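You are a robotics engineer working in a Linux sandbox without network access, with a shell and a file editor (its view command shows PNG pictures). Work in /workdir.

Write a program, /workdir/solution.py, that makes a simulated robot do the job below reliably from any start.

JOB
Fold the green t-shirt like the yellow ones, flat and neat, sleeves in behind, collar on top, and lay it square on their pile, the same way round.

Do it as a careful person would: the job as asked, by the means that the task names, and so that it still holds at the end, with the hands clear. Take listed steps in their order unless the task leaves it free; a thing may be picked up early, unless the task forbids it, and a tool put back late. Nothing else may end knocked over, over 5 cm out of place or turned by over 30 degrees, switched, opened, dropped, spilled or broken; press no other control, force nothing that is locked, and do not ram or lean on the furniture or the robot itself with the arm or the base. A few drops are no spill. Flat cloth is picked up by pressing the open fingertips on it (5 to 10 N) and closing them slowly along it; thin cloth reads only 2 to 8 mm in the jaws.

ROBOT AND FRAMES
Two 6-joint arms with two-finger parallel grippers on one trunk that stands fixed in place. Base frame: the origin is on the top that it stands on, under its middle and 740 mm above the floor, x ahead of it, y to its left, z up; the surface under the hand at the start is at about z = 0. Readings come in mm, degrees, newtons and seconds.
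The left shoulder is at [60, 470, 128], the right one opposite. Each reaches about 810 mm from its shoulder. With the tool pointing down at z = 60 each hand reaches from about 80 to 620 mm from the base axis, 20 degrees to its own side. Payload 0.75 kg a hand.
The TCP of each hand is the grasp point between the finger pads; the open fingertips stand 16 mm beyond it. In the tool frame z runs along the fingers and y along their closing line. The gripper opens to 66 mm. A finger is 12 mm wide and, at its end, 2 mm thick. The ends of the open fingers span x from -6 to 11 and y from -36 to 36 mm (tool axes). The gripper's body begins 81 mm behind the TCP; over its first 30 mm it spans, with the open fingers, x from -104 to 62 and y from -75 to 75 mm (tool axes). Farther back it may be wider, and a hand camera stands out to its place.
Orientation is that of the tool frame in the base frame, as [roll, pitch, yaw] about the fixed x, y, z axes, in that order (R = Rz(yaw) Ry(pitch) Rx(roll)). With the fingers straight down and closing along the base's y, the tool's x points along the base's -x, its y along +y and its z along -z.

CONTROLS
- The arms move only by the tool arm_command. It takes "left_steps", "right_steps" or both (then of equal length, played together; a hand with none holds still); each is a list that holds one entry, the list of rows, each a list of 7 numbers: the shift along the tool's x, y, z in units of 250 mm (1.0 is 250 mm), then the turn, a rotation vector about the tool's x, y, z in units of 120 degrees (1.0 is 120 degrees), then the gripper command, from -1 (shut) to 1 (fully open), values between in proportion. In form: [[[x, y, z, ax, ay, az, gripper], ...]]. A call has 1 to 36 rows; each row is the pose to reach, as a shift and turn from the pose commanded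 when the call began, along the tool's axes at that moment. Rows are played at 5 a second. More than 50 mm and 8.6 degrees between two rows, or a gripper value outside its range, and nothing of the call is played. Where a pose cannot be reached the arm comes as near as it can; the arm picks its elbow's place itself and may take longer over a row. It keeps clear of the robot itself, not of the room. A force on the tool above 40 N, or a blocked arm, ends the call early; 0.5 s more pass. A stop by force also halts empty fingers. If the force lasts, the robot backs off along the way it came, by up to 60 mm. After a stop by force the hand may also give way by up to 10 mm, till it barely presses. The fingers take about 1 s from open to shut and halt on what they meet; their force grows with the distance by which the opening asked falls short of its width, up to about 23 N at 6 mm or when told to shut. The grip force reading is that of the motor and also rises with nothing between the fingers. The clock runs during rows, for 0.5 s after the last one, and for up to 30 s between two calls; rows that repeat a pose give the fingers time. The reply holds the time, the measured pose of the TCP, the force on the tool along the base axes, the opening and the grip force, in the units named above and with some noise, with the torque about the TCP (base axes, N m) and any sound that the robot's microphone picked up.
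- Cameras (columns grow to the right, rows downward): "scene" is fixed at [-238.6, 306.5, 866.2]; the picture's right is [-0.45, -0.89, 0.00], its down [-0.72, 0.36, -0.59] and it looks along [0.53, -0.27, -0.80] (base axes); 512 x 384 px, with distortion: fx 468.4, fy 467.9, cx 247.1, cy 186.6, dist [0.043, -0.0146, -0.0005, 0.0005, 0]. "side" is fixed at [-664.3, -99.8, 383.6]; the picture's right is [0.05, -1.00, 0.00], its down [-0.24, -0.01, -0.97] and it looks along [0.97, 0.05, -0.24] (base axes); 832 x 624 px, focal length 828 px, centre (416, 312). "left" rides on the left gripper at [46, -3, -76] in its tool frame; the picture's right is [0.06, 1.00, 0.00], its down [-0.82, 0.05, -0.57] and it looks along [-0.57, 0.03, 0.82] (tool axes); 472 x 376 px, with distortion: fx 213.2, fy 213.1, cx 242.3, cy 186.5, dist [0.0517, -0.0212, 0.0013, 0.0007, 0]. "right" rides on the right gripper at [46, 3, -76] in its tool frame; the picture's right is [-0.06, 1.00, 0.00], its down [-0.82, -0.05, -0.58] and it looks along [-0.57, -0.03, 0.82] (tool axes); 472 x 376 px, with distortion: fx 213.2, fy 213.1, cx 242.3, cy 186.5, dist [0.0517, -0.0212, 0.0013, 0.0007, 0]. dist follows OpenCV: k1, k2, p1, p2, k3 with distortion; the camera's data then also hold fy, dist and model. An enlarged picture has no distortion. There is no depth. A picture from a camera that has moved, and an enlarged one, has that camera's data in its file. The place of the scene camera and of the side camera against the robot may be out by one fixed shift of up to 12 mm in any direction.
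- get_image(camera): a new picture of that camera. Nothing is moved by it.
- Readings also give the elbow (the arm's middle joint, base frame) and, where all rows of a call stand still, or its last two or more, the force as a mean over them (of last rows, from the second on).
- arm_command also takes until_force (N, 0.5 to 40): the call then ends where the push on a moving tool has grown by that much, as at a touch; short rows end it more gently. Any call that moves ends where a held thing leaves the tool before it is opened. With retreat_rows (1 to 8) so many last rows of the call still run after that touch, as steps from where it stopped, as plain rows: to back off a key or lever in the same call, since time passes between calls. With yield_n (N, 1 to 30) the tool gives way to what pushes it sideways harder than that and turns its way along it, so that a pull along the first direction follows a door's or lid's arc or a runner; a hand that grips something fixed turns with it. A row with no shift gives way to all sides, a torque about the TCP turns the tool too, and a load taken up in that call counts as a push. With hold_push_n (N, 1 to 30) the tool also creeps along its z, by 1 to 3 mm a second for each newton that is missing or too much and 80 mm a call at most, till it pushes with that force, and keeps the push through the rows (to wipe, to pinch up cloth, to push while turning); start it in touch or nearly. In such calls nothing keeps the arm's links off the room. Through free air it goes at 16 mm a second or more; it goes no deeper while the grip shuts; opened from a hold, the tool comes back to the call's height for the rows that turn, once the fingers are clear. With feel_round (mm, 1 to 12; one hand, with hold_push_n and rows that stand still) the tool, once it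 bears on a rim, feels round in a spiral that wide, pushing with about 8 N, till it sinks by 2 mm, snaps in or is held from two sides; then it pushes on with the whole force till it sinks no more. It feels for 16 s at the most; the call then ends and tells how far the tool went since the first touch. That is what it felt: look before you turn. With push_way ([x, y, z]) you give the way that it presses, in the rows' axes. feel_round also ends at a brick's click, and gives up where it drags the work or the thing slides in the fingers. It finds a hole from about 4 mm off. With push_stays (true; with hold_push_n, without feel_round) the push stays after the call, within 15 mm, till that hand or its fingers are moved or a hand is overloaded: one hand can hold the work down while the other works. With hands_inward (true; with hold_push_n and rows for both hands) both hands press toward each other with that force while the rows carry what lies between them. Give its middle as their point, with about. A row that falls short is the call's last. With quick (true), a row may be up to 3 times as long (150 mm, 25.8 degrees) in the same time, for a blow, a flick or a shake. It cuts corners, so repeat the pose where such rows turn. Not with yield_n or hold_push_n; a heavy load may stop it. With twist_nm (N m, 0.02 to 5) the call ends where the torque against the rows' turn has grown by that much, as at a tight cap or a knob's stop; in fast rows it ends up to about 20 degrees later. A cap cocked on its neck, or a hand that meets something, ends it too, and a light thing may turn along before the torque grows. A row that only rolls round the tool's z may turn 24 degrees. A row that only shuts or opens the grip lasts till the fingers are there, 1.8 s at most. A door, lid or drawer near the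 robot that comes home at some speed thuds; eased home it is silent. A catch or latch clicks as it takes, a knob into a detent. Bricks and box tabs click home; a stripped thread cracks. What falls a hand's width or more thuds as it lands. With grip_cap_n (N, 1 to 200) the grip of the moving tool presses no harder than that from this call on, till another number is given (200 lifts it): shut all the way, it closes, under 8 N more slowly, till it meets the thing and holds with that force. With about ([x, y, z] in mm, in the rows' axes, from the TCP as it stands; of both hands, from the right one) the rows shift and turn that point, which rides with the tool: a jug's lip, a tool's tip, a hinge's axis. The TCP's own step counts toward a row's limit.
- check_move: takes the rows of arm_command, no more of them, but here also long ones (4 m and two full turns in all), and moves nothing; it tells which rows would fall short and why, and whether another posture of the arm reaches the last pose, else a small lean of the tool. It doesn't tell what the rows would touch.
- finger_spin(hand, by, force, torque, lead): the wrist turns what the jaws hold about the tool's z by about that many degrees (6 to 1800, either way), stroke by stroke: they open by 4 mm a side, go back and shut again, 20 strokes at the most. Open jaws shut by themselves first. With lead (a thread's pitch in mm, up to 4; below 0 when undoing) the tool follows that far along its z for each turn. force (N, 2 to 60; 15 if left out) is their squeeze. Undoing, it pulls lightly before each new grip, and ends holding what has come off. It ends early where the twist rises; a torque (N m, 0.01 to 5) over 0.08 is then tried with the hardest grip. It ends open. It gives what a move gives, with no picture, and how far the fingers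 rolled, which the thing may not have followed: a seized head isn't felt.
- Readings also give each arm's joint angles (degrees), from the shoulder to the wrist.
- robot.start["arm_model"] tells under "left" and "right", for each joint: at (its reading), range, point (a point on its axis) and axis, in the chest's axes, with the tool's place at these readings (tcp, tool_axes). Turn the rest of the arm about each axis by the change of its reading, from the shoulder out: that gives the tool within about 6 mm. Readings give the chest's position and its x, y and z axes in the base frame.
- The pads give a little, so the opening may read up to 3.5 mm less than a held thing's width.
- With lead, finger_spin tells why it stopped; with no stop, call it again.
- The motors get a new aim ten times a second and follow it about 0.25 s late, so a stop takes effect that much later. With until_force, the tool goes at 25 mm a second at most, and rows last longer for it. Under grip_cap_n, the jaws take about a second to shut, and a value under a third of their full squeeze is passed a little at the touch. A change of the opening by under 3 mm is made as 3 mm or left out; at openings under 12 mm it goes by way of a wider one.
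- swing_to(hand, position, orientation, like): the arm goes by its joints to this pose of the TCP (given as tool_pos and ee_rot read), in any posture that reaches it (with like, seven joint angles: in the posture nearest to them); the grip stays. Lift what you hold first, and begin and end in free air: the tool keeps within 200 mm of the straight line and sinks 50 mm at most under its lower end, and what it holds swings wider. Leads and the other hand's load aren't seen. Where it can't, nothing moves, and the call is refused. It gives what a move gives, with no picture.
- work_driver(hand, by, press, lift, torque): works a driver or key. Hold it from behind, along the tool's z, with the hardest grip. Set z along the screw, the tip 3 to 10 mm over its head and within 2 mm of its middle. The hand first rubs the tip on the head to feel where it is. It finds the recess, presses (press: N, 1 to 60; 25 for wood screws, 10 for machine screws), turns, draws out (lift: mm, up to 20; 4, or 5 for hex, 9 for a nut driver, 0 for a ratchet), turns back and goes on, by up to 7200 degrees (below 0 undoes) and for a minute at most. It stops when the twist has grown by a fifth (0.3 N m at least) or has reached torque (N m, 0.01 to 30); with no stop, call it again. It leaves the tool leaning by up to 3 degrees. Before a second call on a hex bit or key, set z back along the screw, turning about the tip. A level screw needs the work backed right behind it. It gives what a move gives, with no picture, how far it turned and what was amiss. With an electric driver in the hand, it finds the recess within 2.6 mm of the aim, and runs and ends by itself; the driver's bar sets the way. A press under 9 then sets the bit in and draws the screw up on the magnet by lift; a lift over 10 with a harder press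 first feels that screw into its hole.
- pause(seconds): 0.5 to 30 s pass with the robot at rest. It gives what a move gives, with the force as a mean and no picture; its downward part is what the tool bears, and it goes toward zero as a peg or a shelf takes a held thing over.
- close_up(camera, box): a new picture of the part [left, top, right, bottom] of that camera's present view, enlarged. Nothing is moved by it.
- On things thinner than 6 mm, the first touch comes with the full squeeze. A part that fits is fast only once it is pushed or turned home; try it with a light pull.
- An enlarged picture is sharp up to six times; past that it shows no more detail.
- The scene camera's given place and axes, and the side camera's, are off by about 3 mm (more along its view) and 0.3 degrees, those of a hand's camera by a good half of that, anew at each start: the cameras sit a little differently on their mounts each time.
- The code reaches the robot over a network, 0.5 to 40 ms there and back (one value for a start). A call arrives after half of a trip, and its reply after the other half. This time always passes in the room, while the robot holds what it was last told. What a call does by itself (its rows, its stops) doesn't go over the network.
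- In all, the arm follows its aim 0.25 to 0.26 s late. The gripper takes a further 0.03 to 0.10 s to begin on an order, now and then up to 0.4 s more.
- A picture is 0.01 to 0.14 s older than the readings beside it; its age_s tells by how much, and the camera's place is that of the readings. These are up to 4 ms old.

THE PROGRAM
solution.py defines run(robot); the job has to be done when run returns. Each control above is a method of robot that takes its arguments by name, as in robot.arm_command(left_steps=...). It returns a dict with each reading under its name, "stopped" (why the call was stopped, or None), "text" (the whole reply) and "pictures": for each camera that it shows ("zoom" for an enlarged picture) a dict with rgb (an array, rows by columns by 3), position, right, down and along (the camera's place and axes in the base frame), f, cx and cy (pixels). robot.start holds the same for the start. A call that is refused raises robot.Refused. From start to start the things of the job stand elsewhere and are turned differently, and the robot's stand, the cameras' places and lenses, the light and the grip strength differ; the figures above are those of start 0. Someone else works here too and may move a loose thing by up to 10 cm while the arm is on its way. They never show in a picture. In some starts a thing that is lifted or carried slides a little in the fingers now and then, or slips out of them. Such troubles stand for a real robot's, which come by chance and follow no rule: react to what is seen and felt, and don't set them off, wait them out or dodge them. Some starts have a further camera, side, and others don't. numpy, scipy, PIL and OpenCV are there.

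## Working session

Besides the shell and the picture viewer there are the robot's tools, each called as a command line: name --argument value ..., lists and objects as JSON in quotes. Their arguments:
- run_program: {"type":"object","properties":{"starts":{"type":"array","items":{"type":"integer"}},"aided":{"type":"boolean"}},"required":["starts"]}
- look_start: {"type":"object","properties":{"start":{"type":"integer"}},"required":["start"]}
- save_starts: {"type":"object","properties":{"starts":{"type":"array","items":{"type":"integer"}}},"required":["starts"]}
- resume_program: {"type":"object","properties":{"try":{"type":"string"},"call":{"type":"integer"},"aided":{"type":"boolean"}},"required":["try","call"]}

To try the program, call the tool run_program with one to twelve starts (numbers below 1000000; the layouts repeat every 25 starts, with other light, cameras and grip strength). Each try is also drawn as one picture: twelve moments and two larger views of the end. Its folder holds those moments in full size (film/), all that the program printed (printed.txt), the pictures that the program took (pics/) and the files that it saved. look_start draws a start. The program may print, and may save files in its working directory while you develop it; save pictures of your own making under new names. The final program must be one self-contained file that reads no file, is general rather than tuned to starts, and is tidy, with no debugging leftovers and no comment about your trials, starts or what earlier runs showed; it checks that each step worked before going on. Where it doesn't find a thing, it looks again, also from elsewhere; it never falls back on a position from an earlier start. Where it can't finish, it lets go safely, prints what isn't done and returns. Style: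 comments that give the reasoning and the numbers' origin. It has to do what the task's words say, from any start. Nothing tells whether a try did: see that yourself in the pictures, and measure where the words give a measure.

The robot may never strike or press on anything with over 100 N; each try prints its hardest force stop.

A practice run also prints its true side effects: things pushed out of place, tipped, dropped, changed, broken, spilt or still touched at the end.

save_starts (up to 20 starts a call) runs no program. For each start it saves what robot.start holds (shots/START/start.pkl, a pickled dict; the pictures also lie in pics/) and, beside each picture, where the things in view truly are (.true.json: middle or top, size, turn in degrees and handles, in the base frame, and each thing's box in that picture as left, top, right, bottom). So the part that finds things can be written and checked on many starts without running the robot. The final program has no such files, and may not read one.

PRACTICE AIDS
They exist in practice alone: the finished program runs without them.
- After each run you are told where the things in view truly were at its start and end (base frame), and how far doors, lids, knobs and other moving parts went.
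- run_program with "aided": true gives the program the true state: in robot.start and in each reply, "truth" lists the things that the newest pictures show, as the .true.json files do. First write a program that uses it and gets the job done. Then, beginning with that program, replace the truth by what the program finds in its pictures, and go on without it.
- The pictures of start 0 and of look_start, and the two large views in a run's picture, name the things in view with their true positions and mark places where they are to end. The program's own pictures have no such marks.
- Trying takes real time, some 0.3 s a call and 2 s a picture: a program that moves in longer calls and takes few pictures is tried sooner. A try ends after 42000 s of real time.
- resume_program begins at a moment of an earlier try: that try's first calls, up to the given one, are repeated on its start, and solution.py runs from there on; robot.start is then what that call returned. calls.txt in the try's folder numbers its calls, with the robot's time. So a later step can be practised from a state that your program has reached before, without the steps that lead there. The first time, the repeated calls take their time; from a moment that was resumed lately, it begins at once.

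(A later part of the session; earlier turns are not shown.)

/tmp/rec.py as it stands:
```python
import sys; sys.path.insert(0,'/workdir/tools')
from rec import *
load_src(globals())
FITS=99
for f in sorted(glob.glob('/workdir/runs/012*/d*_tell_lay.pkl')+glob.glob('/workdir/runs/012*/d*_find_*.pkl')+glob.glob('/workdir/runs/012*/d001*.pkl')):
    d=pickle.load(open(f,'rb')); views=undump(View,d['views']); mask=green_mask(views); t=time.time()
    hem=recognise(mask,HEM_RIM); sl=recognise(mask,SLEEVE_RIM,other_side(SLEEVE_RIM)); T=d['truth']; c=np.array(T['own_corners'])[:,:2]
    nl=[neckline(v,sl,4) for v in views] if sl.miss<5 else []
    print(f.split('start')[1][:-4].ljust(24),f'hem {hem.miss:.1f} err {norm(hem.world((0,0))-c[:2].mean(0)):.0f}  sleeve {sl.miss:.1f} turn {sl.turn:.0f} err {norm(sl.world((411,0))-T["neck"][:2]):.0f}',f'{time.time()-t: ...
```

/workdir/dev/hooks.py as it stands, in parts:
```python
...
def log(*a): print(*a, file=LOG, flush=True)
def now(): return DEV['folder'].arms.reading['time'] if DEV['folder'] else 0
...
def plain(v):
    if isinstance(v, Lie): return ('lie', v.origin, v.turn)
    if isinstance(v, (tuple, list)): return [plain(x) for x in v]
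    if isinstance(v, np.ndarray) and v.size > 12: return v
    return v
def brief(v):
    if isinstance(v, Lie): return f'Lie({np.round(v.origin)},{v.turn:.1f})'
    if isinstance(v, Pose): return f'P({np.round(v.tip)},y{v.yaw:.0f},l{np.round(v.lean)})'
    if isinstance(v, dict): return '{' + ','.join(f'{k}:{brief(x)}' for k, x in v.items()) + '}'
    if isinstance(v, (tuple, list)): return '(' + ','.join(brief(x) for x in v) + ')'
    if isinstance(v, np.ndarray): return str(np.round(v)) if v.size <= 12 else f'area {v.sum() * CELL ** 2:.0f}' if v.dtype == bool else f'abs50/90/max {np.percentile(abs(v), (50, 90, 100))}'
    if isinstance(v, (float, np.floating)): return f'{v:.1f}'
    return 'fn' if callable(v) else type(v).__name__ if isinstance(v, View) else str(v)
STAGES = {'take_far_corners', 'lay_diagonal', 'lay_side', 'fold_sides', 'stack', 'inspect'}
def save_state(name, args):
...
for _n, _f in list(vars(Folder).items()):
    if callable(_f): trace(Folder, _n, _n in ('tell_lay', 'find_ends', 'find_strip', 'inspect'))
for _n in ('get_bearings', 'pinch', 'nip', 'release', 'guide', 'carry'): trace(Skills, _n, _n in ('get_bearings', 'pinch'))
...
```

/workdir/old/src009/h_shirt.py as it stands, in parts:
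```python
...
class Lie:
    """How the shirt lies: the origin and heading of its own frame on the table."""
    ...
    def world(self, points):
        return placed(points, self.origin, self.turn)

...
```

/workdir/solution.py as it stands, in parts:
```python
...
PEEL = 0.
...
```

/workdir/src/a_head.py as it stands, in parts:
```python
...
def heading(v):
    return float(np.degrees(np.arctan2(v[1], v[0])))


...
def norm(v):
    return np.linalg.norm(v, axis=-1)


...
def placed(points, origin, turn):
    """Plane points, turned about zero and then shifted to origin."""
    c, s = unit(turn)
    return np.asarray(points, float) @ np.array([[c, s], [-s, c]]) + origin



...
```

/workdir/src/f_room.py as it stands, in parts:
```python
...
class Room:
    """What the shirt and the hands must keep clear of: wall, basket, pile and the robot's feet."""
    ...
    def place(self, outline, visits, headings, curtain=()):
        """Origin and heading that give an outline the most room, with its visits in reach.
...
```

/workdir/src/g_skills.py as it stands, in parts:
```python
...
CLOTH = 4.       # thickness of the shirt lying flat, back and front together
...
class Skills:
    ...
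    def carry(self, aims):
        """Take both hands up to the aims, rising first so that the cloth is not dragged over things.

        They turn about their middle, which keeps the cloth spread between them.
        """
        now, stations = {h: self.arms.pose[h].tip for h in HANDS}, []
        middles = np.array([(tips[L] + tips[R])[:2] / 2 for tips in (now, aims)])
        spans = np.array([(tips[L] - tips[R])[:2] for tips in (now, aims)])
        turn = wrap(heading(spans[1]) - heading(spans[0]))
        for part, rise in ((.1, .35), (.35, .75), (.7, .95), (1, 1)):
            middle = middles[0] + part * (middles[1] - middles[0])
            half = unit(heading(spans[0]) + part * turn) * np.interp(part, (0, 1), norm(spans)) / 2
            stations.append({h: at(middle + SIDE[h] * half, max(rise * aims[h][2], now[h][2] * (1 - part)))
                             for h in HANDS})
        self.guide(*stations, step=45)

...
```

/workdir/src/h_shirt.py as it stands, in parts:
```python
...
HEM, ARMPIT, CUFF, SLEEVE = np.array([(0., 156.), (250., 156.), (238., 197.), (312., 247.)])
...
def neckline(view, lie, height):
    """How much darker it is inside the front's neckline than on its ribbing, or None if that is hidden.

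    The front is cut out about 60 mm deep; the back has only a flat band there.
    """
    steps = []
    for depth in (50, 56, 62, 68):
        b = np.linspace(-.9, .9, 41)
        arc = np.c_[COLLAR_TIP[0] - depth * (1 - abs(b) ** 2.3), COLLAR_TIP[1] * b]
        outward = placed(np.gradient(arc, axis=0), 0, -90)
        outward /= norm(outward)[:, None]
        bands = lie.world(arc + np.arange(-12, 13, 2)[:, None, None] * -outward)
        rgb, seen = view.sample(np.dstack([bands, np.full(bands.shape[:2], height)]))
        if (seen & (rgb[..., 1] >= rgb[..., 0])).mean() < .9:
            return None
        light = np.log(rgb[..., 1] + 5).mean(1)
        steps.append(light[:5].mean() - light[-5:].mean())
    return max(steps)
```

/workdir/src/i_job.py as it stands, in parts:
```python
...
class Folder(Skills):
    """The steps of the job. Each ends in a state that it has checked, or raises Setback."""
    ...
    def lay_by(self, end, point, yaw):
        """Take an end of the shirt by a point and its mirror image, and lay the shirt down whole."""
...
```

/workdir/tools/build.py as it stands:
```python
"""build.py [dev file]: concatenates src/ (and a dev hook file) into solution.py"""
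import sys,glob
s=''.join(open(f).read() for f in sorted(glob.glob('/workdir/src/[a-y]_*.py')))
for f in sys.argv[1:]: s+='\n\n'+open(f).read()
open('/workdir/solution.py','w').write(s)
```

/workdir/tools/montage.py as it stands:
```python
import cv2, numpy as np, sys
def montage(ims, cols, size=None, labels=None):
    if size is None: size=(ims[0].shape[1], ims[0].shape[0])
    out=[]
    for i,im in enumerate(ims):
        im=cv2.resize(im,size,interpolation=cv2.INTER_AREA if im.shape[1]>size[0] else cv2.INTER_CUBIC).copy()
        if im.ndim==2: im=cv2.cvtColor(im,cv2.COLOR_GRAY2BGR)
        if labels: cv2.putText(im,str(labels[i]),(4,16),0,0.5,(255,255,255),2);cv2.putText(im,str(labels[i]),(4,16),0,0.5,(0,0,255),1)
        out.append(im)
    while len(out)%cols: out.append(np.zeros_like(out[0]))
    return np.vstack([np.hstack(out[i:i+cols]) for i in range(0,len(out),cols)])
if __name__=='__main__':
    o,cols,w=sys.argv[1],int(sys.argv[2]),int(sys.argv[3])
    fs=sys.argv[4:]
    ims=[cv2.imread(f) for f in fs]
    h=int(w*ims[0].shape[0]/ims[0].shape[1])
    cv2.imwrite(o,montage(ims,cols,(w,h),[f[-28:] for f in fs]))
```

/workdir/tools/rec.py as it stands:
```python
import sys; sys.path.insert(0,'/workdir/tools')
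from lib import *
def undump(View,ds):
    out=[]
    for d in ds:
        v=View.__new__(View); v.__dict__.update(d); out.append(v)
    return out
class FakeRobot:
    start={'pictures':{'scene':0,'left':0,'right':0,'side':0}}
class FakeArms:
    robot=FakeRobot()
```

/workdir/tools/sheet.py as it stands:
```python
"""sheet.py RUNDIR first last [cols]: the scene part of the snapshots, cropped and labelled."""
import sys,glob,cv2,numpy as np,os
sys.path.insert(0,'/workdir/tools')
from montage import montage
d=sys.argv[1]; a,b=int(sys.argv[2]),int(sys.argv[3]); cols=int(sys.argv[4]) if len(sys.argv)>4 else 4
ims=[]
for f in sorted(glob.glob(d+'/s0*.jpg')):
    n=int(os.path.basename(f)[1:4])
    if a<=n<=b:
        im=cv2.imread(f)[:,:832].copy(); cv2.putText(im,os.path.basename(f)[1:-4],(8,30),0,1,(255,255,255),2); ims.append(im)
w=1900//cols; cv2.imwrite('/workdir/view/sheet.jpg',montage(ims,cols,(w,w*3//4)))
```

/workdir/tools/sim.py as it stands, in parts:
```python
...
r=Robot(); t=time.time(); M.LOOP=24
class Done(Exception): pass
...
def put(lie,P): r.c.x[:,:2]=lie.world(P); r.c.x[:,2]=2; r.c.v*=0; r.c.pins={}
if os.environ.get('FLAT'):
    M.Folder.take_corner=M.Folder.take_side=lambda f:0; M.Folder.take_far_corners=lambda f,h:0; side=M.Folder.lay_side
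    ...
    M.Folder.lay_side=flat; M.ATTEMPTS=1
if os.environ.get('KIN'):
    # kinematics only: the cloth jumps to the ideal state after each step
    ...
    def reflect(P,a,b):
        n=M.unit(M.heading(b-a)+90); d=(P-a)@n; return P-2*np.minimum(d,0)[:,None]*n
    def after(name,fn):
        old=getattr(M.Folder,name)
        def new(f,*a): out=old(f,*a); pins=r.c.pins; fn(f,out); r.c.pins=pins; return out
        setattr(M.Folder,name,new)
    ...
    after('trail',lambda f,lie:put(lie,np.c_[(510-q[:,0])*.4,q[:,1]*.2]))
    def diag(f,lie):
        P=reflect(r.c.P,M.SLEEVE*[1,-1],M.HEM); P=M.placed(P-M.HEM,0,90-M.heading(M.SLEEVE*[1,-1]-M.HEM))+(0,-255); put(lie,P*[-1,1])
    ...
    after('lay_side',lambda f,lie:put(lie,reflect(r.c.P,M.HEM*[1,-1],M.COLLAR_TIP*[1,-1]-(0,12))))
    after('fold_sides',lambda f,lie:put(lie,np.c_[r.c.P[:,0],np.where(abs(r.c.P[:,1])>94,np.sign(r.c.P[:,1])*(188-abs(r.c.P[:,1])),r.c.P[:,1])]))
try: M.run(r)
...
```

```bash
cd /workdir; python3 - <<'EOF'
def sub(f,a,b):
    s=open(f).read(); assert a in s,(f,a); open(f,'w').write(s.replace(a,b,1))
sub('src/h_shirt.py',"placed(np.gradient(arc, axis=0), 0, -90)","placed(np.gradient(arc, axis=0), 0, 90)")
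sub('src/h_shirt.py',"* -outward)","* outward)")
sub('src/h_shirt.py',"light[:5].mean() - light[-5:].mean()","light[-5:].mean() - light[:5].mean()")
h='dev/hooks.py'
sub(h,"STAGES = {'take_far_corners', 'lay_diagonal', 'lay_side', 'fold_sides', 'stack', 'inspect'}","STAGES = {'take_far_corners', 'lay_diagonal', 'lay_by', 'fold_sides', 'stack', 'inspect'}")
sub(h,"('tell_lay', 'find_ends', 'find_strip', 'inspect')","('find_ends', 'front_up', 'find_strip', 'inspect')")
sub(h,"return f'Lie({np.round(v.origin)},{v.turn:.1f})'","return f'Lie({np.round(v.origin)},{v.turn:.1f},m{getattr(v, \"miss\", 0):.1f})'")
sub(h,"if isinstance(v, Lie): return ('lie', v.origin, v.turn)","if isinstance(v, Lie): return ('lie', v.origin, v.turn, getattr(v, 'rim', None))")
s='tools/sim.py'; t=open(s).read()
a=t.index("if os.environ.get('FLAT'):"); b=t.index("if os.environ.get('KIN'):"); t=t[:a]+t[b:]
a=t.index("    def diag(f,lie):"); b=t.index("    after('fold_sides'")
t=t[:a]+'''    LAST={}; place=M.Room.place
    def spy(*a): LAST['lie']=place(*a); return LAST['lie']
    M.Room.place=spy
    def diag(f,_):
        P=reflect(r.c.P,M.SLEEVE*[1,-1],M.HEM); P=M.placed(P-M.HEM,0,90-M.heading(M.SLEEVE*[1,-1]-M.HEM))+(0,-255); put(LAST['lie'],P*[-1,1-2*(SEED%2)])
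    after('lay_diagonal',diag)
    def whole(f,_):
        LAST['n']=LAST.get('n',0)+1
        put(LAST['lie'],r.c.P-(375,0) if LAST['n']==1 else (r.c.P-(14,0))*[-1,1])
    after('lay_by',whole)
    M.Folder.front_up=(lambda old:lambda f,*a:(old(f,*a),LAST['n']>(SEED>=2))[1])(M.Folder.front_up)
'''+t[b:]
open(s,'w').write(t)
EOF
cat > dev/var3.py <<'EOF'
# ---- aided stand-ins and variants
_seen_front = Folder.front_up
def _front_up(self, neck):
    seen = _seen_front(self, neck); c = np.array(DEV['truth']['own_corners'])[:, :2]
    up = norm(c[0] - neck.world(HEM)) < norm(c[1] - neck.world(HEM)); log('FRONT UP', up, 'seen', seen, [v.camera[0] + f'{x:.2f}' for v in self.views for x in [neckline(v, neck, CLOTH)] if x is not None]); return up
Folder.front_up = _front_up
CAP = 8200
STARTS = [300, 301, 302, 303, 304, 310, 313, 314, 317, 319, 322, 323]
def variant():
    global CLOSING, PEEL, EDGE_IN, GRIP_B
    k = STARTS.index(START) if START in STARTS else 0
    CLOSING = (90., 90., 0.)[k % 3]; PEEL = (0., 110.)[k % 2]; EDGE_IN = (17., 17., 30., 30.)[k % 4]; GRIP_B = (130., 115., 142.)[k // 4]
    log('VARIANT', CLOSING, PEEL, EDGE_IN, GRIP_B)
EOF
cat > tools/kin_all.sh <<'EOF'
#!/bin/bash
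# kin_all.sh SEED : 0 kind R, 1 kind L, 2 with a hem lay
seq 0 24 | xargs -P 2 -I{} sh -c "KIN=1 OMP_NUM_THREADS=1 python3 tools/sim.py {} $1 2>&1 | grep -v \"^{} $1 robot\" | tail -3 | sed \"s/^/{}: /\""
EOF
python3 tools/build.py dev/hooks.py dev/var3.py; time KIN=1 python3 tools/sim.py 0 0; grep -vE '#[0-9]|SNAP|POSES' /tmp/sim/0_start0/log.txt | cut -c1-200; python3 /tmp/rec.py | grep -v "\[\]"
```

```text
0 0 robot s 150 real 39 extent on pile [-79.  36.] [347. 427.] neck [308. 116.] hems [[-4.0, 384.0], [-44.0, 334.0]]
VARIANT 90.0 0.0 17.0 130.0
> get_bearings () t=0 real=2
> spread () t=19 real=14
  > find_ends () t=19 real=14
  < find_ends (None,None,False)
  > take_corner () t=22 real=15
    > pinch ({left:fn}) t=26 real=16
      > nip ({left:P([-52. 201.   0.],y-133,l[-0. -0.])},6.0) t=28 real=18
  < take_corner left
  > take_far_corners (left) t=32 real=18
    > trail (left) t=32 real=18
      > guide ({left:[-52. 201. 130.]},{left:[170. 201. 330.]},{left:[359.  -2. 545.]}) t=32 real=18
      > guide ({left:[112. 246. 260.]}) t=37 real=18
    < trail Lie([345.  12.],135.0,m0.0)
    > pinch ({right:fn}) t=42 real=19
      > nip ({right:P([329.  25.   0.],y138,l[-0.  0.])},6.0) t=45 real=20
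  > lay_diagonal () t=49 real=20
    > lay (493.7,340,((10,250),(-230,170),(-330,130)),((left,(-250,-15),610.0),(right,(-250,15),610.0)),range(-30, 31, 5)) t=49 real=20
      > carry ({left:[113. 339. 385.],right:[  70. -153.  385.]}) t=49 real=21
        > guide ({left:[103. 258. 234.],right:[312.   5. 135.]},{left:[ 90. 287. 289.],right:[261. -46. 289.]},{left:[ 93. 322. 366.],right:[ 168. -110.  366.]},{left:[113. 339. 385.],right:[  70. -15
      > guide ({left:[517. 303.  15.],right:[ 473. -188.   15.]}) t=52 real=21
      > release (left,right) t=56 real=22
  > find_ends () t=58 real=22
  < find_ends (None,Lie([577. -82.],137.3,m0.8),False)
  > lay_by (Lie([577. -82.],137.3,m0.8),[374. 130.],0) t=62 real=24
    > pinch ({left:fn,right:fn}) t=62 real=24
      > nip ({left:P([390. 268.   0.],y-43,l[ 0. -0.]),right:P([215.  75.   0.],y137,l[-0.  0.])},6.0) t=65 real=26
    > lay (260.2,381.5,((40,60),(0,165),(-120,185),(-406.5,160)),((right,(5,-100),610.0),(left,(-366.5,-95),610.0)),range(-50, -9, 5)) t=69 real=26
      > carry ({left:[136. 383. 426.],right:[-13. 170. 426.]}) t=69 real=27
        > guide ({left:[365. 279. 149.],right:[192.  84. 149.]},{left:[301. 308. 320.],right:[135. 108. 320.]},{left:[213. 348. 405.],right:[ 55. 141. 405.]},{left:[136. 383. 426.],right:[-13. 170. 42
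      > guide ({left:[502. 127.  15.],right:[353. -87.  15.]}) t=73 real=27
      > release (left,right) t=78 real=28
  > find_ends () t=80 real=28
  < find_ends (Lie([119. 236.],-35.1,m0.8),Lie([118. 230.],-34.4,m0.6),True)
  > front_up (Lie([118. 230.],-34.4,m0.6)) t=84 real=29
  < front_up False
FRONT UP True seen False ['s-0.00', 'l-0.00', 'r0.00', 'l0.00', 'r0.00', 'l0.00']
< spread (Lie([119. 236.],-35.1,m0.8),Lie([118. 230.],-34.4,m0.6))
> fold_sides (Lie([119. 236.],-35.1,m0.8),Lie([118. 230.],-34.4,m0.6)) t=89 real=29
  > pinch ({right:fn,left:fn}) t=89 real=29
    > nip ({left:P([ 68. 138.   0.],y-35,l[ 0. -0.]),right:P([368. -78.   0.],y-35,l[ 0. -0.])},6.0) t=93 real=31
  > carry ({left:[ 17.  63. 375.],right:[ 317. -169.  375.]}) t=97 real=33
    > guide ({left:[ 62. 130. 131.],right:[362. -87. 131.]},{left:[ 50. 111. 281.],right:[ 350. -110.  281.]},{left:[ 32.  85. 356.],right:[ 332. -142.  356.]},{left:[ 17.  63. 375.],right:[ 317. -169
  > guide ({left:[234. 322. 150.],right:[534.  90. 150.]}) t=100 real=33
  > guide ({left:[138. 207. 145.],right:[430. -34. 145.]},{left:[ 88. 147.  50.],right:[378. -97.  50.]},{left:[47. 99. 14.],right:[ 334. -148.   14.]}) t=103 real=33
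  > release (left,right) t=107 real=34
< fold_sides Lie([ 90. 162.],-40.0,m0.0)
> find_strip (Lie([ 90. 162.],-40.0,m0.0)) t=109 real=34
< find_strip Lie([ 92. 162.],-39.9,m0.0)
> stack (Lie([ 92. 162.],-39.9,m0.0)) t=115 real=35
  > look_at_pile () t=115 real=35
  < look_at_pile (View,View,View)
  > pinch ({left:fn,right:fn},40,10.0) t=121 real=36
    > nip ({left:P([271. 111.   0.],y-130,l[-13. -15.]),right:P([173.  -7.   0.],y50,l[13. 15.])},6.0) t=124 real=38
  > guide ({left:[271. 111. 254.],right:[173.  -7. 254.]}) t=128 real=38
  > carry ({left:[ 277. -118.  290.],right:[ 277. -277.  290.]}) t=130 real=38
    > guide ({left:[273.  89. 228.],right:[182. -35. 228.]},{left:[275.  34. 218.],right:[ 207. -105.  218.]},{left:[277. -46. 276.],right:[ 244. -200.  276.]},{left:[ 277. -118.  290.],right:[ 277. -
  > guide ({left:[  38. -118.   69.],right:[  38. -277.   69.]},{left:[   8. -118.   61.],right:[   8. -277.   61.]}) t=133 real=39
  > release (left,right) t=137 real=39
> inspect () t=139 real=39
  > look_at_pile () t=144 real=40
  < look_at_pile (View,View,View)
PILE {'top': np.float64(37.0), 'heading': 0.0, 'middle': array([ 108., -198.]), 'length': np.float64(222.5), 'width': np.float64(182.5)} None
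END 150.1 40.56917071342468 {'name': 'green', 'centre': array([253.,  26.,   2.]), 'own_corners': array([[111., 187.,   2.],
       [ 69., 138.,   2.],
       [367.,   7.,   2.],
       [291., -83.,   2.]]), 'neck': array([418., -86.,   2.]), 'top_z': 2}
200/d011_tell_lay        hem 6.7 err 240  sleeve 3.0 turn 139 err 3 0.4s ['l0.02']
200/d017_find_ends       hem 7.6 err 320  sleeve 3.3 turn 84 err 3 0.4s ['l0.02', 'r-0.01', 'r-0.01', 'l0.05']
200/d028_tell_lay        hem 6.5 err 231  sleeve 3.2 turn 143 err 3 0.4s ['l0.02']
202/d011_tell_lay        hem 6.7 err 244  sleeve 2.2 turn 121 err 9 0.4s ['s0.05', 'l0.06', 'l0.07']
202/d017_find_ends       hem 5.5 err 280  sleeve 4.4 turn 81 err 6 0.4s ['r0.11', 'l0.18']
203/d011_tell_lay        hem 7.3 err 142  sleeve 2.5 turn 141 err 20 0.4s ['l0.16']
206/d011_tell_lay        hem 6.6 err 215  sleeve 2.8 turn 143 err 8 0.4s ['s0.04', 'l0.03', 'l0.03']
206/d017_find_ends       hem 5.3 err 297  sleeve 3.9 turn 83 err 6 0.4s ['s0.17', 'l0.23', 'r0.02', 'r0.01', 'l0.28']
207/d017_tell_lay        hem 8.1 err 185  sleeve 2.9 turn -143 err 6 0.4s ['s-0.01', 'l-0.02', 'l-0.02']
208/d011_tell_lay        hem 7.2 err 146  sleeve 2.1 turn 130 err 1 0.4s ['l0.10']
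208/d017_find_ends       hem 5.4 err 189  sleeve 3.6 turn 83 err 5 0.4s ['r0.03', 'l0.17', 'l0.25']
209/d017_tell_lay        hem 7.7 err 215  sleeve 3.0 turn -153 err 4 0.4s ['s0.00', 'l-0.03', 'l-0.03']
211/d011_tell_lay        hem 8.8 err 132  sleeve 2.9 turn 141 err 12 0.5s ['s0.05', 'l0.08', 'l0.08']
211/d017_find_ends       hem 5.3 err 161  sleeve 3.2 turn 83 err 9 0.4s ['s0.19', 'r0.05', 'r0.05']
212/d017_tell_lay        hem 7.2 err 247  sleeve 2.4 turn -153 err 3 0.5s ['s0.03', 'l-0.10', 'l-0.08']
212/d030_tell_lay        hem 6.0 err 145  sleeve 4.3 turn 106 err 13 0.4s ['l0.08']
218/d011_tell_lay        hem 6.5 err 240  sleeve 2.3 turn 132 err 7 0.4s ['s0.11', 'l0.05', 'l0.09']
real	0m41.796s
user	0m48.789s
sys	0m1.148s
```

```bash
cd /workdir; python3 - <<'EOF'
def sub(f,a,b):
    s=open(f).read(); assert a in s,(f,a); open(f,'w').write(s.replace(a,b,1))
sub('src/g_skills.py',"max(rise * aims[h][2], now[h][2] * (1 - part)))","now[h][2] + rise * (aims[h] - now[h])[2])")
EOF
python3 tools/build.py dev/hooks.py dev/var3.py; time bash tools/kin_all.sh 0; for s in $(seq 0 24); do echo $s $(grep -E "< fold_sides|< find_ends .*True|SETBACK" /tmp/sim/0_start$s/log.txt | sed 's/,m[0-9.]*//g' | cut -c1-75 | tr '\n' ' '); done
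```

```text
0 < find_ends (Lie([119. 236.],-35.1),Lie([118. 230.],-34.4),True) < fold_sides Lie([ 90. 162.],-40.0)
1 < find_ends (Lie([195. 177.],-35.5),Lie([195. 174.],-35.0),True) < fold_sides Lie([172. 95.],-45.0)
2 < find_ends (Lie([201. 81.],-20.1),Lie([203. 80.],-20.1),True) < fold_sides Lie([ 98. 312.],-60.0)
3 < find_ends (Lie([125. 232.],-40.3),Lie([124. 228.],-39.6),True) < fold_sides Lie([225. 275.],-80.0)
4 < find_ends (Lie([177. 150.],-40.6),Lie([179. 148.],-40.1),True) < fold_sides Lie([ 90. 230.],-50.0)
5 < find_ends (Lie([177. 149.],-39.9),Lie([179. 149.],-40.2),True) < fold_sides Lie([ 90. 230.],-50.0)
6 < find_ends (Lie([200. 164.],-30.6),Lie([200. 160.],-29.9),True) < fold_sides Lie([188. 110.],-50.0)
7 < find_ends (Lie([169. 212.],-45.3),Lie([169. 207.],-44.7),True) < fold_sides Lie([ 90. 230.],-50.0)
8 < find_ends (Lie([177. 178.],-24.9),Lie([177. 175.],-24.5),True) < fold_sides Lie([ 90. 335.],-60.0)
9 < find_ends (Lie([150. 220.],-35.3),Lie([149. 216.],-34.4),True) < fold_sides Lie([ 90. 282.],-55.0)
10 < find_ends (Lie([147. 233.],-25.7),Lie([147. 227.],-24.6),True) < fold_sides Lie([ 90. 365.],-65.0)
11 < find_ends (Lie([222. 133.],-25.0),Lie([222. 132.],-25.0),True) < fold_sides Lie([ 90. 342.],-70.0)
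12 < find_ends (Lie([200. 163.],-25.1),Lie([200. 161.],-24.8),True) < fold_sides Lie([ 98. 328.],-60.0)
13 < find_ends (Lie([ 96. 269.],-50.0),Lie([ 96. 268.],-50.0),True) < fold_sides Lie([ 98. 328.],-65.0)
14 < find_ends (Lie([125. 209.],-25.3),Lie([124. 204.],-24.4),True) < fold_sides Lie([ 90. 328.],-60.0)
15 < find_ends (Lie([195. 176.],-35.4),Lie([196. 174.],-35.2),True) < fold_sides Lie([188. 110.],-50.0)
16 < find_ends (Lie([198. 50.],-15.0),Lie([200. 49.],-15.1),True) < fold_sides Lie([105. 298.],-60.0)
17 < find_ends (Lie([146. 216.],-30.1),Lie([147. 211.],-29.6),True) < fold_sides Lie([142. 162.],-50.0)
18 < find_ends (Lie([192. 171.],-30.3),Lie([193. 168.],-30.0),True) < fold_sides Lie([105. 305.],-60.0)
19 < find_ends (Lie([155. 223.],-30.1),Lie([156. 222.],-30.0),True) < fold_sides Lie([ 90. 305.],-60.0)
20 < find_ends (Lie([169. 150.],-25.6),Lie([170. 146.],-24.8),True) < fold_sides Lie([ 90. 298.],-55.0)
21 < find_ends (Lie([148. 193.],-30.1),Lie([147. 190.],-29.6),True) < fold_sides Lie([ 90. 290.],-55.0)
22 < find_ends (Lie([192. 179.],-25.0),Lie([192. 174.],-24.4),True) < fold_sides Lie([ 90. 328.],-65.0)
23 < find_ends (Lie([140. 165.],-40.6),Lie([141. 162.],-40.0),True) < fold_sides Lie([90. 12.],-25.0)
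24 < find_ends (Lie([200. 222.],-30.0),Lie([200. 221.],-30.1),True) < fold_sides Lie([ 90. 350.],-65.0)
real	9m0.948s
user	16m25.898s
sys	0m25.311s
```

```bash
cd /workdir; mkdir -p old/013; cp solution.py old/013/; (nice -n 19 bash tools/kin_all.sh 1; nice -n 19 bash tools/kin_all.sh 2) > /tmp/kin12.txt 2>&1 &
```

```text
(no output)
```

run_program --starts '[300,301,302,303,304,310,313,314,317,319,322,323]' --aided true

```text
start 300: the program ran to its end; ended at 295 s after 276 calls; force stops 1, the hardest at 40 N; side effects: none; picture: runs/013_start300/film.png
truly, at the start (base frame, mm): green t-shirt middle [41.0, 243.0, 22.0], its own corners (two of the hem, then the upper outer ends) [[71.0, 196.0, 3.0], [35.0, 246.0, 2.0], [98.0, 284.0, 1.0], [-67.0, 184.0, 2.0]], the middle of its top edge [0.0, 284.0, 2.0], 22% lying open; folded yellow t-shirt middle [108.0, -197.0, 31.0], turned -91.0 degrees; folded yellow t-shirt middle [106.0, -195.0, 10.0], turned -94.0 degrees; shallow washing basket middle [400.0, 520.0, 35.0], turned -90.0 degrees
truly, at the end (base frame, mm): green t-shirt middle [164.0, 181.0, 22.0], its own corners (two of the hem, then the upper outer ends) [[143.0, 318.0, 3.0], [85.0, 278.0, 23.0], [182.0, 101.0, 6.0], [157.0, 111.0, 1.0]], the middle of its top edge [294.0, 95.0, 2.0], 29% lying open; shallow washing basket middle [400.0, 520.0, 35.0], turned -90.0 degrees; folded yellow t-shirt middle [108.0, -197.0, 31.0], turned -91.0 degrees
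Setback: the cloth could not be pinched
Setback: no two corners of the shirt were found
Setback: stopped in row 2 (left hand): the force on the tool passed its limit at 40 N (the readings are from after the stop); the commanded pose is now the measured one

start 301: the program ran to its end; ended at 467 s after 386 calls; force stops 0; side effects: school tee is still touched; picture: runs/013_start301/film.png
truly, at the start (base frame, mm): green t-shirt middle [191.0, 145.0, 22.0], its own corners (two of the hem, then the upper outer ends) [[216.0, 95.0, 3.0], [185.0, 149.0, 2.0], [252.0, 180.0, 1.0], [78.0, 97.0, 2.0]], the middle of its top edge [155.0, 190.0, 2.0], 22% lying open; shallow washing basket middle [500.0, 470.0, 35.0], turned -90.0 degrees; folded yellow t-shirt middle [128.0, -239.0, 31.0], turned -63.0 degrees; folded yellow t-shirt middle [125.0, -240.0, 10.0], turned -65.0 degrees
truly, at the end (base frame, mm): green t-shirt middle [118.0, 164.0, 67.0], its own corners (two of the hem, then the upper outer ends) [[89.0, 248.0, 267.0], [122.0, 161.0, 78.0], [200.0, 119.0, 1.0], [151.0, 138.0, 36.0]], the middle of its top edge [215.0, 98.0, 4.0], 20% lying open; folded yellow t-shirt middle [128.0, -239.0, 31.0], turned -63.0 degrees; folded yellow t-shirt middle [125.0, -240.0, 10.0], turned -65.0 degrees
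Setback: the shirt would not lie flat on its back

start 302: the program ran to its end; ended at 451 s after 373 calls; force stops 0; side effects: school tee is still touched; picture: runs/013_start302/film.png
truly, at the start (base frame, mm): green t-shirt middle [202.0, 30.0, 22.0], its own corners (two of the hem, then the upper outer ends) [[226.0, -20.0, 3.0], [196.0, 34.0, 2.0], [264.0, 63.0, 1.0], [88.0, -16.0, 2.0]], the middle of its top edge [167.0, 75.0, 2.0], 22% lying open; shallow washing basket middle [500.0, 370.0, 35.0], turned -90.0 degrees; folded yellow t-shirt middle [184.0, -238.0, 31.0], turned -99.0 degrees; folded yellow t-shirt middle [182.0, -240.0, 10.0], turned -102.0 degrees
truly, at the end (base frame, mm): green t-shirt middle [388.0, 126.0, 10.0], its own corners (two of the hem, then the upper outer ends) [[279.0, 170.0, 2.0], [305.0, 398.0, 12.0], [190.0, 102.0, 5.0], [528.0, -57.0, 12.0]], the middle of its top edge [411.0, -42.0, 6.0], 54% lying open; shallow washing basket middle [510.0, 381.0, 35.0], turned -87.0 degrees; folded yellow t-shirt middle [184.0, -238.0, 31.0], turned -99.0 degrees; folded yellow t-shirt middle [182.0, -240.0, 10.0], turned -102.0 degrees
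Setback: the shirt would not lie flat on its back

start 303: the program ran to its end; ended at 262 s after 204 calls; force stops 0; side effects: none; picture: runs/013_start303/film.png
truly, at the start (base frame, mm): green t-shirt middle [2.0, 219.0, 22.0], its own corners (two of the hem, then the upper outer ends) [[33.0, 173.0, 3.0], [-5.0, 222.0, 2.0], [58.0, 262.0, 1.0], [-105.0, 157.0, 2.0]], the middle of its top edge [-40.0, 259.0, 2.0], 22% lying open; shallow washing basket middle [400.0, 520.0, 35.0], turned -90.0 degrees; folded yellow t-shirt middle [60.0, -239.0, 31.0], turned -103.0 degrees
truly, at the end (base frame, mm): green t-shirt middle [425.0, 11.0, 6.0], its own corners (two of the hem, then the upper outer ends) [[510.0, 254.0, 16.0], [290.0, 107.0, 13.0], [395.0, -200.0, 3.0], [267.0, 81.0, 5.0]], the middle of its top edge [385.0, -152.0, 5.0], 55% lying open; shallow washing basket middle [400.0, 520.0, 35.0], turned -90.0 degrees; folded yellow t-shirt middle [60.0, -239.0, 31.0], turned -103.0 degrees
Setback: the way of a hand is not free
Setback: the way of a hand is not free
Setback: the way of a hand is not free

start 304: the program ran to its end; ended at 459 s after 382 calls; force stops 0; side effects: school tee is still touched; picture: runs/013_start304/film.png
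truly, at the start (base frame, mm): green t-shirt middle [171.0, 125.0, 22.0], its own corners (two of the hem, then the upper outer ends) [[184.0, 71.0, 3.0], [166.0, 130.0, 2.0], [238.0, 145.0, 1.0], [50.0, 104.0, 2.0]], the middle of its top edge [146.0, 176.0, 2.0], 22% lying open; shallow washing basket middle [450.0, 420.0, 35.0], turned -90.0 degrees
truly, at the end (base frame, mm): green t-shirt middle [469.0, -56.0, 9.0], its own corners (two of the hem, then the upper outer ends) [[316.0, 83.0, 2.0], [541.0, 235.0, 17.0], [398.0, -33.0, 1.0], [357.0, -255.0, 9.0]], the middle of its top edge [542.0, -243.0, 5.0], 61% lying open; shallow washing basket middle [453.0, 433.0, 35.0], turned -90.0 degrees
Setback: the shirt would not lie flat on its back

start 310: the program ran to its end; ended at 132 s after 110 calls; force stops 0; side effects: none; picture: runs/013_start310/film.png
truly, at the start (base frame, mm): green t-shirt middle [134.0, 182.0, 22.0], its own corners (two of the hem, then the upper outer ends) [[175.0, 145.0, 3.0], [127.0, 183.0, 2.0], [177.0, 237.0, 1.0], [47.0, 95.0, 2.0]], the middle of its top edge [83.0, 209.0, 2.0], 21% lying open; shallow washing basket middle [500.0, 470.0, 35.0], turned -90.0 degrees; folded yellow t-shirt middle [197.0, -137.0, 31.0], turned -81.0 degrees; folded yellow t-shirt middle [197.0, -128.0, 10.0], turned -84.0 degrees
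truly, at the end (base frame, mm): green t-shirt middle [291.0, 229.0, 7.0], its own corners (two of the hem, then the upper outer ends) [[329.0, 178.0, 12.0], [523.0, 101.0, 12.0], [191.0, 14.0, 1.0], [246.0, 463.0, 23.0]], the middle of its top edge [120.0, 259.0, 3.0], 74% lying open; shallow washing basket middle [500.0, 470.0, 35.0], turned -90.0 degrees; folded yellow t-shirt middle [197.0, -137.0, 31.0], turned -81.0 degrees; folded yellow t-shirt middle [197.0, -128.0, 10.0], turned -84.0 degrees
Setback: a hand fell short of its aim
Setback: a hand fell short of its aim
Setback: a hand fell short of its aim

start 313: the program ran to its end; ended at 327 s after 288 calls; force stops 0; side effects: none; picture: runs/013_start313/film.png
truly, at the start (base frame, mm): green t-shirt middle [221.0, 47.0, 22.0], its own corners (two of the hem, then the upper outer ends) [[238.0, -6.0, 3.0], [216.0, 52.0, 2.0], [287.0, 71.0, 1.0], [102.0, 19.0, 2.0]], the middle of its top edge [193.0, 97.0, 2.0], 22% lying open; shallow washing basket middle [500.0, 370.0, 35.0], turned -90.0 degrees; folded yellow t-shirt middle [196.0, -228.0, 31.0], turned -75.0 degrees; folded yellow t-shirt middle [195.0, -219.0, 10.0], turned -77.0 degrees
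truly, at the end (base frame, mm): green t-shirt middle [311.0, 163.0, 7.0], its own corners (two of the hem, then the upper outer ends) [[53.0, 183.0, 2.0], [225.0, -68.0, 8.0], [511.0, 17.0, 3.0], [274.0, 422.0, 12.0]], the middle of its top edge [322.0, 172.0, 8.0], 68% lying open; shallow washing basket middle [500.0, 370.0, 35.0], turned -90.0 degrees; folded yellow t-shirt middle [196.0, -228.0, 31.0], turned -75.0 degrees; folded yellow t-shirt middle [195.0, -219.0, 10.0], turned -77.0 degrees
Setback: the cloth could not be pinched
Setback: the cloth could not be pinched
Setback: the cloth could not be pinched

start 314: the program ran to its end; ended at 496 s after 403 calls; force stops 0; side effects: school tee is still touched; picture: runs/013_start314/film.png
truly, at the start (base frame, mm): green t-shirt middle [124.0, 218.0, 22.0], its own corners (two of the hem, then the upper outer ends) [[154.0, 171.0, 3.0], [118.0, 221.0, 2.0], [181.0, 259.0, 1.0], [16.0, 159.0, 2.0]], the middle of its top edge [83.0, 259.0, 2.0], 22% lying open; shallow washing basket middle [500.0, 470.0, 35.0], turned -90.0 degrees; folded yellow t-shirt middle [205.0, -200.0, 31.0], turned -90.0 degrees; folded yellow t-shirt middle [204.0, -198.0, 10.0], turned -93.0 degrees
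truly, at the end (base frame, mm): green t-shirt middle [106.0, -17.0, 318.0], its own corners (two of the hem, then the upper outer ends) [[-32.0, 192.0, 355.0], [76.0, 69.0, 192.0], [204.0, -162.0, 269.0], [59.0, 24.0, 165.0]], the middle of its top edge [152.0, -166.0, 315.0], 19% lying open; folded yellow t-shirt middle [205.0, -200.0, 31.0], turned -90.0 degrees; folded yellow t-shirt middle [204.0, -198.0, 10.0], turned -93.0 degrees
Setback: the shirt would not lie flat on its back

start 317: the program ran to its end; ended at 167 s after 146 calls; force stops 0; side effects: none; picture: runs/013_start317/film.png
truly, at the start (base frame, mm): green t-shirt middle [164.0, 207.0, 22.0], its own corners (two of the hem, then the upper outer ends) [[193.0, 160.0, 3.0], [158.0, 210.0, 2.0], [222.0, 247.0, 1.0], [55.0, 150.0, 2.0]], the middle of its top edge [124.0, 248.0, 2.0], 22% lying open; shallow washing basket middle [450.0, 520.0, 35.0], turned -90.0 degrees; folded yellow t-shirt middle [94.0, -188.0, 31.0], turned -73.0 degrees
truly, at the end (base frame, mm): green t-shirt middle [358.0, 104.0, 9.0], its own corners (two of the hem, then the upper outer ends) [[327.0, 349.0, 2.0], [122.0, 141.0, 6.0], [294.0, -32.0, 1.0], [514.0, 138.0, 28.0]], the middle of its top edge [357.0, 49.0, 26.0], 68% lying open; shallow washing basket middle [450.0, 520.0, 35.0], turned -90.0 degrees; folded yellow t-shirt middle [94.0, -188.0, 31.0], turned -73.0 degrees
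Setback: the right hand cannot reach [532. 128.   0.]
Setback: the right hand cannot reach [532. 128.   0.]
Setback: the right hand cannot reach [532. 138.   0.]

start 319: the program ran to its end; ended at 413 s after 346 calls; force stops 0; side effects: school tee is still touched; picture: runs/013_start319/film.png
truly, at the start (base frame, mm): green t-shirt middle [215.0, 237.0, 22.0], its own corners (two of the hem, then the upper outer ends) [[239.0, 187.0, 3.0], [209.0, 241.0, 2.0], [277.0, 271.0, 1.0], [101.0, 191.0, 2.0]], the middle of its top edge [179.0, 282.0, 2.0], 22% lying open; folded yellow t-shirt middle [217.0, -245.0, 31.0], turned -87.0 degrees; shallow washing basket middle [500.0, 520.0, 35.0], turned -90.0 degrees; folded yellow t-shirt middle [217.0, -241.0, 10.0], turned -90.0 degrees
truly, at the end (base frame, mm): green t-shirt middle [378.0, 136.0, 8.0], its own corners (two of the hem, then the upper outer ends) [[325.0, 399.0, 10.0], [156.0, 209.0, 2.0], [303.0, -56.0, 10.0], [482.0, 149.0, 23.0]], the middle of its top edge [513.0, -7.0, 2.0], 81% lying open; folded yellow t-shirt middle [217.0, -245.0, 31.0], turned -87.0 degrees; folded yellow t-shirt middle [217.0, -241.0, 10.0], turned -90.0 degrees; shallow washing basket middle [500.0, 520.0, 35.0], turned -90.0 degrees
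Setback: the shirt would not lie flat on its back

start 322: the program ran to its end; ended at 215 s after 181 calls; force stops 0; side effects: none; picture: runs/013_start322/film.png
truly, at the start (base frame, mm): green t-shirt middle [197.0, 183.0, 22.0], its own corners (two of the hem, then the upper outer ends) [[212.0, 129.0, 3.0], [192.0, 188.0, 2.0], [264.0, 205.0, 1.0], [77.0, 160.0, 2.0]], the middle of its top edge [171.0, 234.0, 2.0], 22% lying open; folded yellow t-shirt middle [204.0, -217.0, 31.0], turned -66.0 degrees; folded yellow t-shirt middle [201.0, -216.0, 10.0], turned -68.0 degrees; shallow washing basket middle [500.0, 470.0, 35.0], turned -90.0 degrees
truly, at the end (base frame, mm): green t-shirt middle [211.0, 107.0, 32.0], its own corners (two of the hem, then the upper outer ends) [[138.0, 32.0, 24.0], [225.0, 53.0, 1.0], [211.0, 68.0, 1.0], [201.0, 203.0, 1.0]], the middle of its top edge [269.0, 134.0, 2.0], 16% lying open; folded yellow t-shirt middle [204.0, -217.0, 31.0], turned -66.0 degrees; shallow washing basket middle [500.0, 470.0, 35.0], turned -90.0 degrees; folded yellow t-shirt middle [201.0, -216.0, 10.0], turned -68.0 degrees
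Setback: the cloth could not be pinched
Setback: a corner of the shirt is not where it should be
Setback: the right hand cannot reach [234. 299.   0.]

start 323: the program ran to its end; ended at 493 s after 424 calls; force stops 1, the hardest at 49 N; side effects: none; picture: runs/013_start323/film.png
truly, at the start (base frame, mm): green t-shirt middle [124.0, 139.0, 22.0], its own corners (two of the hem, then the upper outer ends) [[145.0, 88.0, 3.0], [119.0, 144.0, 2.0], [188.0, 169.0, 1.0], [8.0, 100.0, 2.0]], the middle of its top edge [91.0, 187.0, 2.0], 22% lying open; shallow washing basket middle [400.0, 420.0, 35.0], turned -90.0 degrees; folded yellow t-shirt middle [106.0, -224.0, 31.0], turned -107.0 degrees; folded yellow t-shirt middle [105.0, -219.0, 10.0], turned -110.0 degrees
truly, at the end (base frame, mm): green t-shirt middle [414.0, 6.0, 7.0], its own corners (two of the hem, then the upper outer ends) [[304.0, 72.0, 7.0], [506.0, 263.0, 2.0], [249.0, 119.0, 1.0], [441.0, -232.0, 1.0]], the middle of its top edge [328.0, -125.0, 2.0], 57% lying open; shallow washing basket middle [433.0, 441.0, 35.0], turned -81.0 degrees; folded yellow t-shirt middle [106.0, -224.0, 31.0], turned -107.0 degrees; folded yellow t-shirt middle [105.0, -219.0, 10.0], turned -110.0 degrees
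Setback: the shirt would not lie flat on its back
Setback: stopped in row 5 (left hand): the force on the tool passed its limit at 49 N (the readings are from after the stop); the commanded pose is now the measured one
```

```bash
cd /workdir; cat /tmp/kin12.txt; cat > tools/story.sh <<'EOF'
#!/bin/bash
# story.sh RUN : stage lines of each start
for d in runs/$1_start*; do echo "== $d $(grep VARIANT $d/log.txt)"; grep -E '^ *(> (take_corner|trail|lay_diag|lay_by|fold_sides|stack|inspect|let_go)|< (find_ends)|SETBACK|FRONT|TIME|END)' $d/log.txt | sed -E 's/^ *//; s/Lie\(\[[^]]*\],([-0-9]+)\.[0-9],/(\1 /g; s/ \{.*//; s/> lay_by.*\[ *([0-9]+)\. .* t=/lay_by\1 t=/; s/> ([a-z_]*) \(.*\) t=/\1 t=/; s/ real=[0-9]*//; s/< find_ends/ends/; s/None/-/g; s/,False//' | cut -c1-60 | tr '\n' '|' ; echo; done
EOF
bash tools/story.sh 013
```

```text
0: Setback: the left hand cannot reach [143. 415. 461.]
10: Setback: the left hand cannot reach [112. 405. 461.]
20: Setback: the way of a hand is not free
23: Setback: a hand finds no free way
== runs/013_start300 VARIANT 90.0 0.0 17.0 130.0
ends (-,-)|take_corner t=43|trail t=58|SETBACK the cloth could not be pinched|let_go t=120|ends (-,-)|take_corner t=132|trail t=163|trail t=190|trail t=214|SETBACK no two corners of the shirt were found|let_go t=240|ends (-,-)|take_corner t=247|SETBACK stopped in row 2 (left hand): the force on the tool |let_go t=290|END 295.0 5417.085708141327|
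== runs/013_start301 VARIANT 90.0 110.0 17.0 130.0
ends (-,-)|take_corner t=44|trail t=60|lay_diagonal t=79|ends (-,(141 m2.1))|lay_by374 t=94|ends (-,(160 m4.8))|take_corner t=127|trail t=143|lay_diagonal t=163|ends ((6 m1.6),-)|lay_by14 t=178|ends ((136 m1.9),(137 m3.4))|lay_by374 t=208|ends (-,(111 m4.6))|take_corner t=235|trail t=250|lay_diagonal t=269|SETBACK the shirt would not lie flat on its back|let_go t=280|ends (-,-)|take_corner t=285|trail t=304|lay_diagonal t=323|ends (-,-)|take_corner t=338|trail t=353|lay_diagonal t=373|ends (-,-)|take_corner t=388|trail t=405|lay_diagonal t=424|ends (-,-)|take_corner t=440|trail t=455|TIME UP|END 466.1 8230.934833049774|
== runs/013_start302 VARIANT 0.0 0.0 30.0 130.0
ends (-,-)|take_corner t=43|trail t=60|lay_diagonal t=79|ends (-,(172 m2.2))|lay_by374 t=96|ends (-,(122 m4.0))|take_corner t=127|trail t=143|trail t=172|lay_diagonal t=191|ends (-,-)|take_corner t=208|trail t=223|lay_diagonal t=243|ends (-,(-111 m3.5))|lay_by374 t=257|ends (-,(123 m3.4))|take_corner t=286|trail t=306|lay_diagonal t=324|SETBACK the shirt would not lie flat on its back|let_go t=335|ends (-,-)|take_corner t=341|trail t=357|lay_diagonal t=376|ends (-,-)|take_corner t=391|trail t=406|lay_diagonal t=442|TIME UP|END 450.7 8248.778467655182|
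== runs/013_start303 VARIANT 90.0 110.0 30.0 130.0
ends (-,-)|take_corner t=43|trail t=62|trail t=91|lay_diagonal t=113|ends (-,(-150 m2.8))|lay_by374 t=128|ends (-,-)|take_corner t=163|trail t=178|lay_diagonal t=197|ends (-,-)|take_corner t=211|SETBACK the way of a hand is not free|let_go t=221|ends (-,-)|take_corner t=229|SETBACK the way of a hand is not free|let_go t=239|ends (-,-)|take_corner t=246|SETBACK the way of a hand is not free|let_go t=256|END 262.2 4692.468609571457|
== runs/013_start304 VARIANT 90.0 0.0 17.0 115.0
ends (-,-)|take_corner t=44|trail t=61|trail t=87|lay_diagonal t=105|ends (-,(135 m2.4))|lay_by381 t=120|ends (-,(100 m3.2))|take_corner t=148|trail t=163|lay_diagonal t=182|ends (-,-)|take_corner t=196|trail t=213|lay_diagonal t=235|ends (-,(-138 m2.2))|lay_by381 t=253|ends (-,-)|take_corner t=284|trail t=298|lay_diagonal t=318|SETBACK the shirt would not lie flat on its back|let_go t=328|ends (-,-)|take_corner t=334|trail t=351|lay_diagonal t=370|ends (-,-)|take_corner t=385|trail t=405|trail t=432|lay_diagonal t=450|TIME UP|END 459.0 8286.35525894165|
== runs/013_start310 VARIANT 0.0 110.0 17.0 115.0
ends (-,-)|take_corner t=44|trail t=59|lay_diagonal t=79|ends (-,(174 m1.8))|lay_by381 t=94|SETBACK a hand fell short of its aim|let_go t=102|ends (-,(174 m1.7))|lay_by381 t=108|SETBACK a hand fell short of its aim|let_go t=115|ends (-,(174 m1.7))|lay_by381 t=120|SETBACK a hand fell short of its aim|let_go t=128|END 131.4 2021.6209168434143|
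== runs/013_start313 VARIANT 90.0 0.0 30.0 115.0
ends (-,-)|take_corner t=44|trail t=60|SETBACK the cloth could not be pinched|let_go t=121|ends (-,-)|take_corner t=135|trail t=149|trail t=175|lay_diagonal t=194|ends ((35 m1.3),-)|lay_by14 t=212|SETBACK the cloth could not be pinched|let_go t=264|ends ((33 m2.0),-)|lay_by14 t=270|SETBACK the cloth could not be pinched|let_go t=322|END 326.8 6570.850529193878|
== runs/013_start314 VARIANT 90.0 110.0 30.0 115.0
ends (-,-)|take_corner t=45|trail t=60|lay_diagonal t=80|ends (-,(173 m2.0))|lay_by381 t=96|ends (-,-)|take_corner t=127|trail t=142|lay_diagonal t=161|ends (-,-)|take_corner t=178|trail t=193|lay_diagonal t=214|ends ((-28 m3.4),-)|lay_by14 t=230|ends (-,(141 m2.1))|lay_by381 t=258|SETBACK the shirt would not lie flat on its back|let_go t=281|ends (-,-)|take_corner t=286|trail t=302|lay_diagonal t=321|ends (-,(172 m1.5))|lay_by381 t=338|ends (-,-)|take_corner t=367|trail t=381|lay_diagonal t=400|ends (-,(172 m1.6))|lay_by381 t=418|ends (-,-)|take_corner t=453|trail t=472|lay_diagonal t=491|TIME UP|END 495.9 8300.530950784683|
== runs/013_start317 VARIANT 0.0 0.0 17.0 142.0
ends (-,-)|take_corner t=45|trail t=60|lay_diagonal t=80|ends ((11 m2.1),-)|lay_by14 t=95|ends ((128 m3.8),(128 m3.2))|lay_by369 t=126|ends ((-138 m3.5),-)|lay_by14 t=154|SETBACK the right hand cannot reach [532. 128.   0.]|let_go t=154|ends ((-138 m3.5),-)|lay_by14 t=158|SETBACK the right hand cannot reach [532. 128.   0.]|let_go t=158|ends ((-138 m3.5),-)|lay_by14 t=163|SETBACK the right hand cannot reach [532. 138.   0.]|let_go t=163|END 166.4 3133.789990901947|
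== runs/013_start319 VARIANT 90.0 110.0 17.0 142.0
ends (-,-)|take_corner t=44|trail t=59|trail t=84|lay_diagonal t=103|ends (-,(-139 m1.8))|lay_by369 t=121|ends (-,(108 m4.3))|take_corner t=150|trail t=166|lay_diagonal t=184|ends (-,(145 m2.6))|lay_by369 t=198|ends (-,-)|take_corner t=224|trail t=239|trail t=271|trail t=306|lay_diagonal t=325|ends (-,(-133 m2.6))|lay_by369 t=340|SETBACK the shirt would not lie flat on its back|let_go t=363|ends (-,(-39 m4.4))|lay_by369 t=369|ends ((-41 m2.8),(-48 m3.1),True)|FRONT UP True seen True ['s0.07', 'l0.07', 'r0.05', 'l0.07',|fold_sides t=403|TIME UP|END 411.9 8268.646423101425|
== runs/013_start322 VARIANT 90.0 0.0 30.0 142.0
ends (-,-)|take_corner t=44|trail t=64|SETBACK the cloth could not be pinched|let_go t=131|ends (-,-)|take_corner t=145|trail t=159|SETBACK a corner of the shirt is not where it should be|let_go t=168|ends (-,-)|take_corner t=181|trail t=194|SETBACK the right hand cannot reach [234. 299.   0.]|let_go t=204|END 214.5 4570.979311704636|
== runs/013_start323 VARIANT 0.0 110.0 30.0 142.0
ends (-,-)|take_corner t=43|trail t=59|lay_diagonal t=77|ends (-,(136 m1.6))|lay_by369 t=93|ends (-,(113 m4.1))|take_corner t=121|trail t=136|lay_diagonal t=155|ends (-,(134 m2.3))|lay_by369 t=170|ends (-,(163 m4.4))|take_corner t=197|trail t=211|lay_diagonal t=231|ends ((-61 m4.0),-)|lay_by14 t=247|SETBACK the shirt would not lie flat on its back|let_go t=273|ends ((130 m3.7),(135 m3.3))|lay_by369 t=280|SETBACK stopped in row 5 (left hand): the force on the tool |let_go t=287|ends ((130 m3.4),(136 m3.3))|lay_by369 t=292|ends (-,(100 m4.1))|take_corner t=320|trail t=334|lay_diagonal t=352|ends (-,-)|take_corner t=366|trail t=382|lay_diagonal t=401|ends (-,(-138 m1.7))|lay_by369 t=416|ends (-,(154 m4.4))|take_corner t=446|trail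 t=461|lay_diagonal t=479|TIME UP|END 493.0 8204.454843759537|
```

```bash
cd /workdir; cat > tools/after.py <<'EOF'
"""after.py RUN regex : dumps of the find_ends that follow a stage matching the regex"""
import sys,glob,re
for d in sorted(glob.glob(f'/workdir/runs/{sys.argv[1]}_start*')):
    fs=sorted(glob.glob(d+'/d*_find_ends.pkl')); n=-1; last=''
    for l in open(d+'/log.txt'):
        l=l.strip()
        if re.match(r'> (lay_by|lay_diagonal|let_go)',l): last=l
        if l.startswith('> find_ends'):
            n+=1
            if re.search(sys.argv[2],last) and n<len(fs): print(fs[n])
EOF
BOX="(-50,680,-400,450)" python3 tools/top.py view/a.jpg 5 $(python3 tools/after.py 013 'lay_by.*\[3[0-9][0-9]\. 1'); python3 tools/sheet.py runs/013_start301 10 20 4
```

```text
(no output)
```

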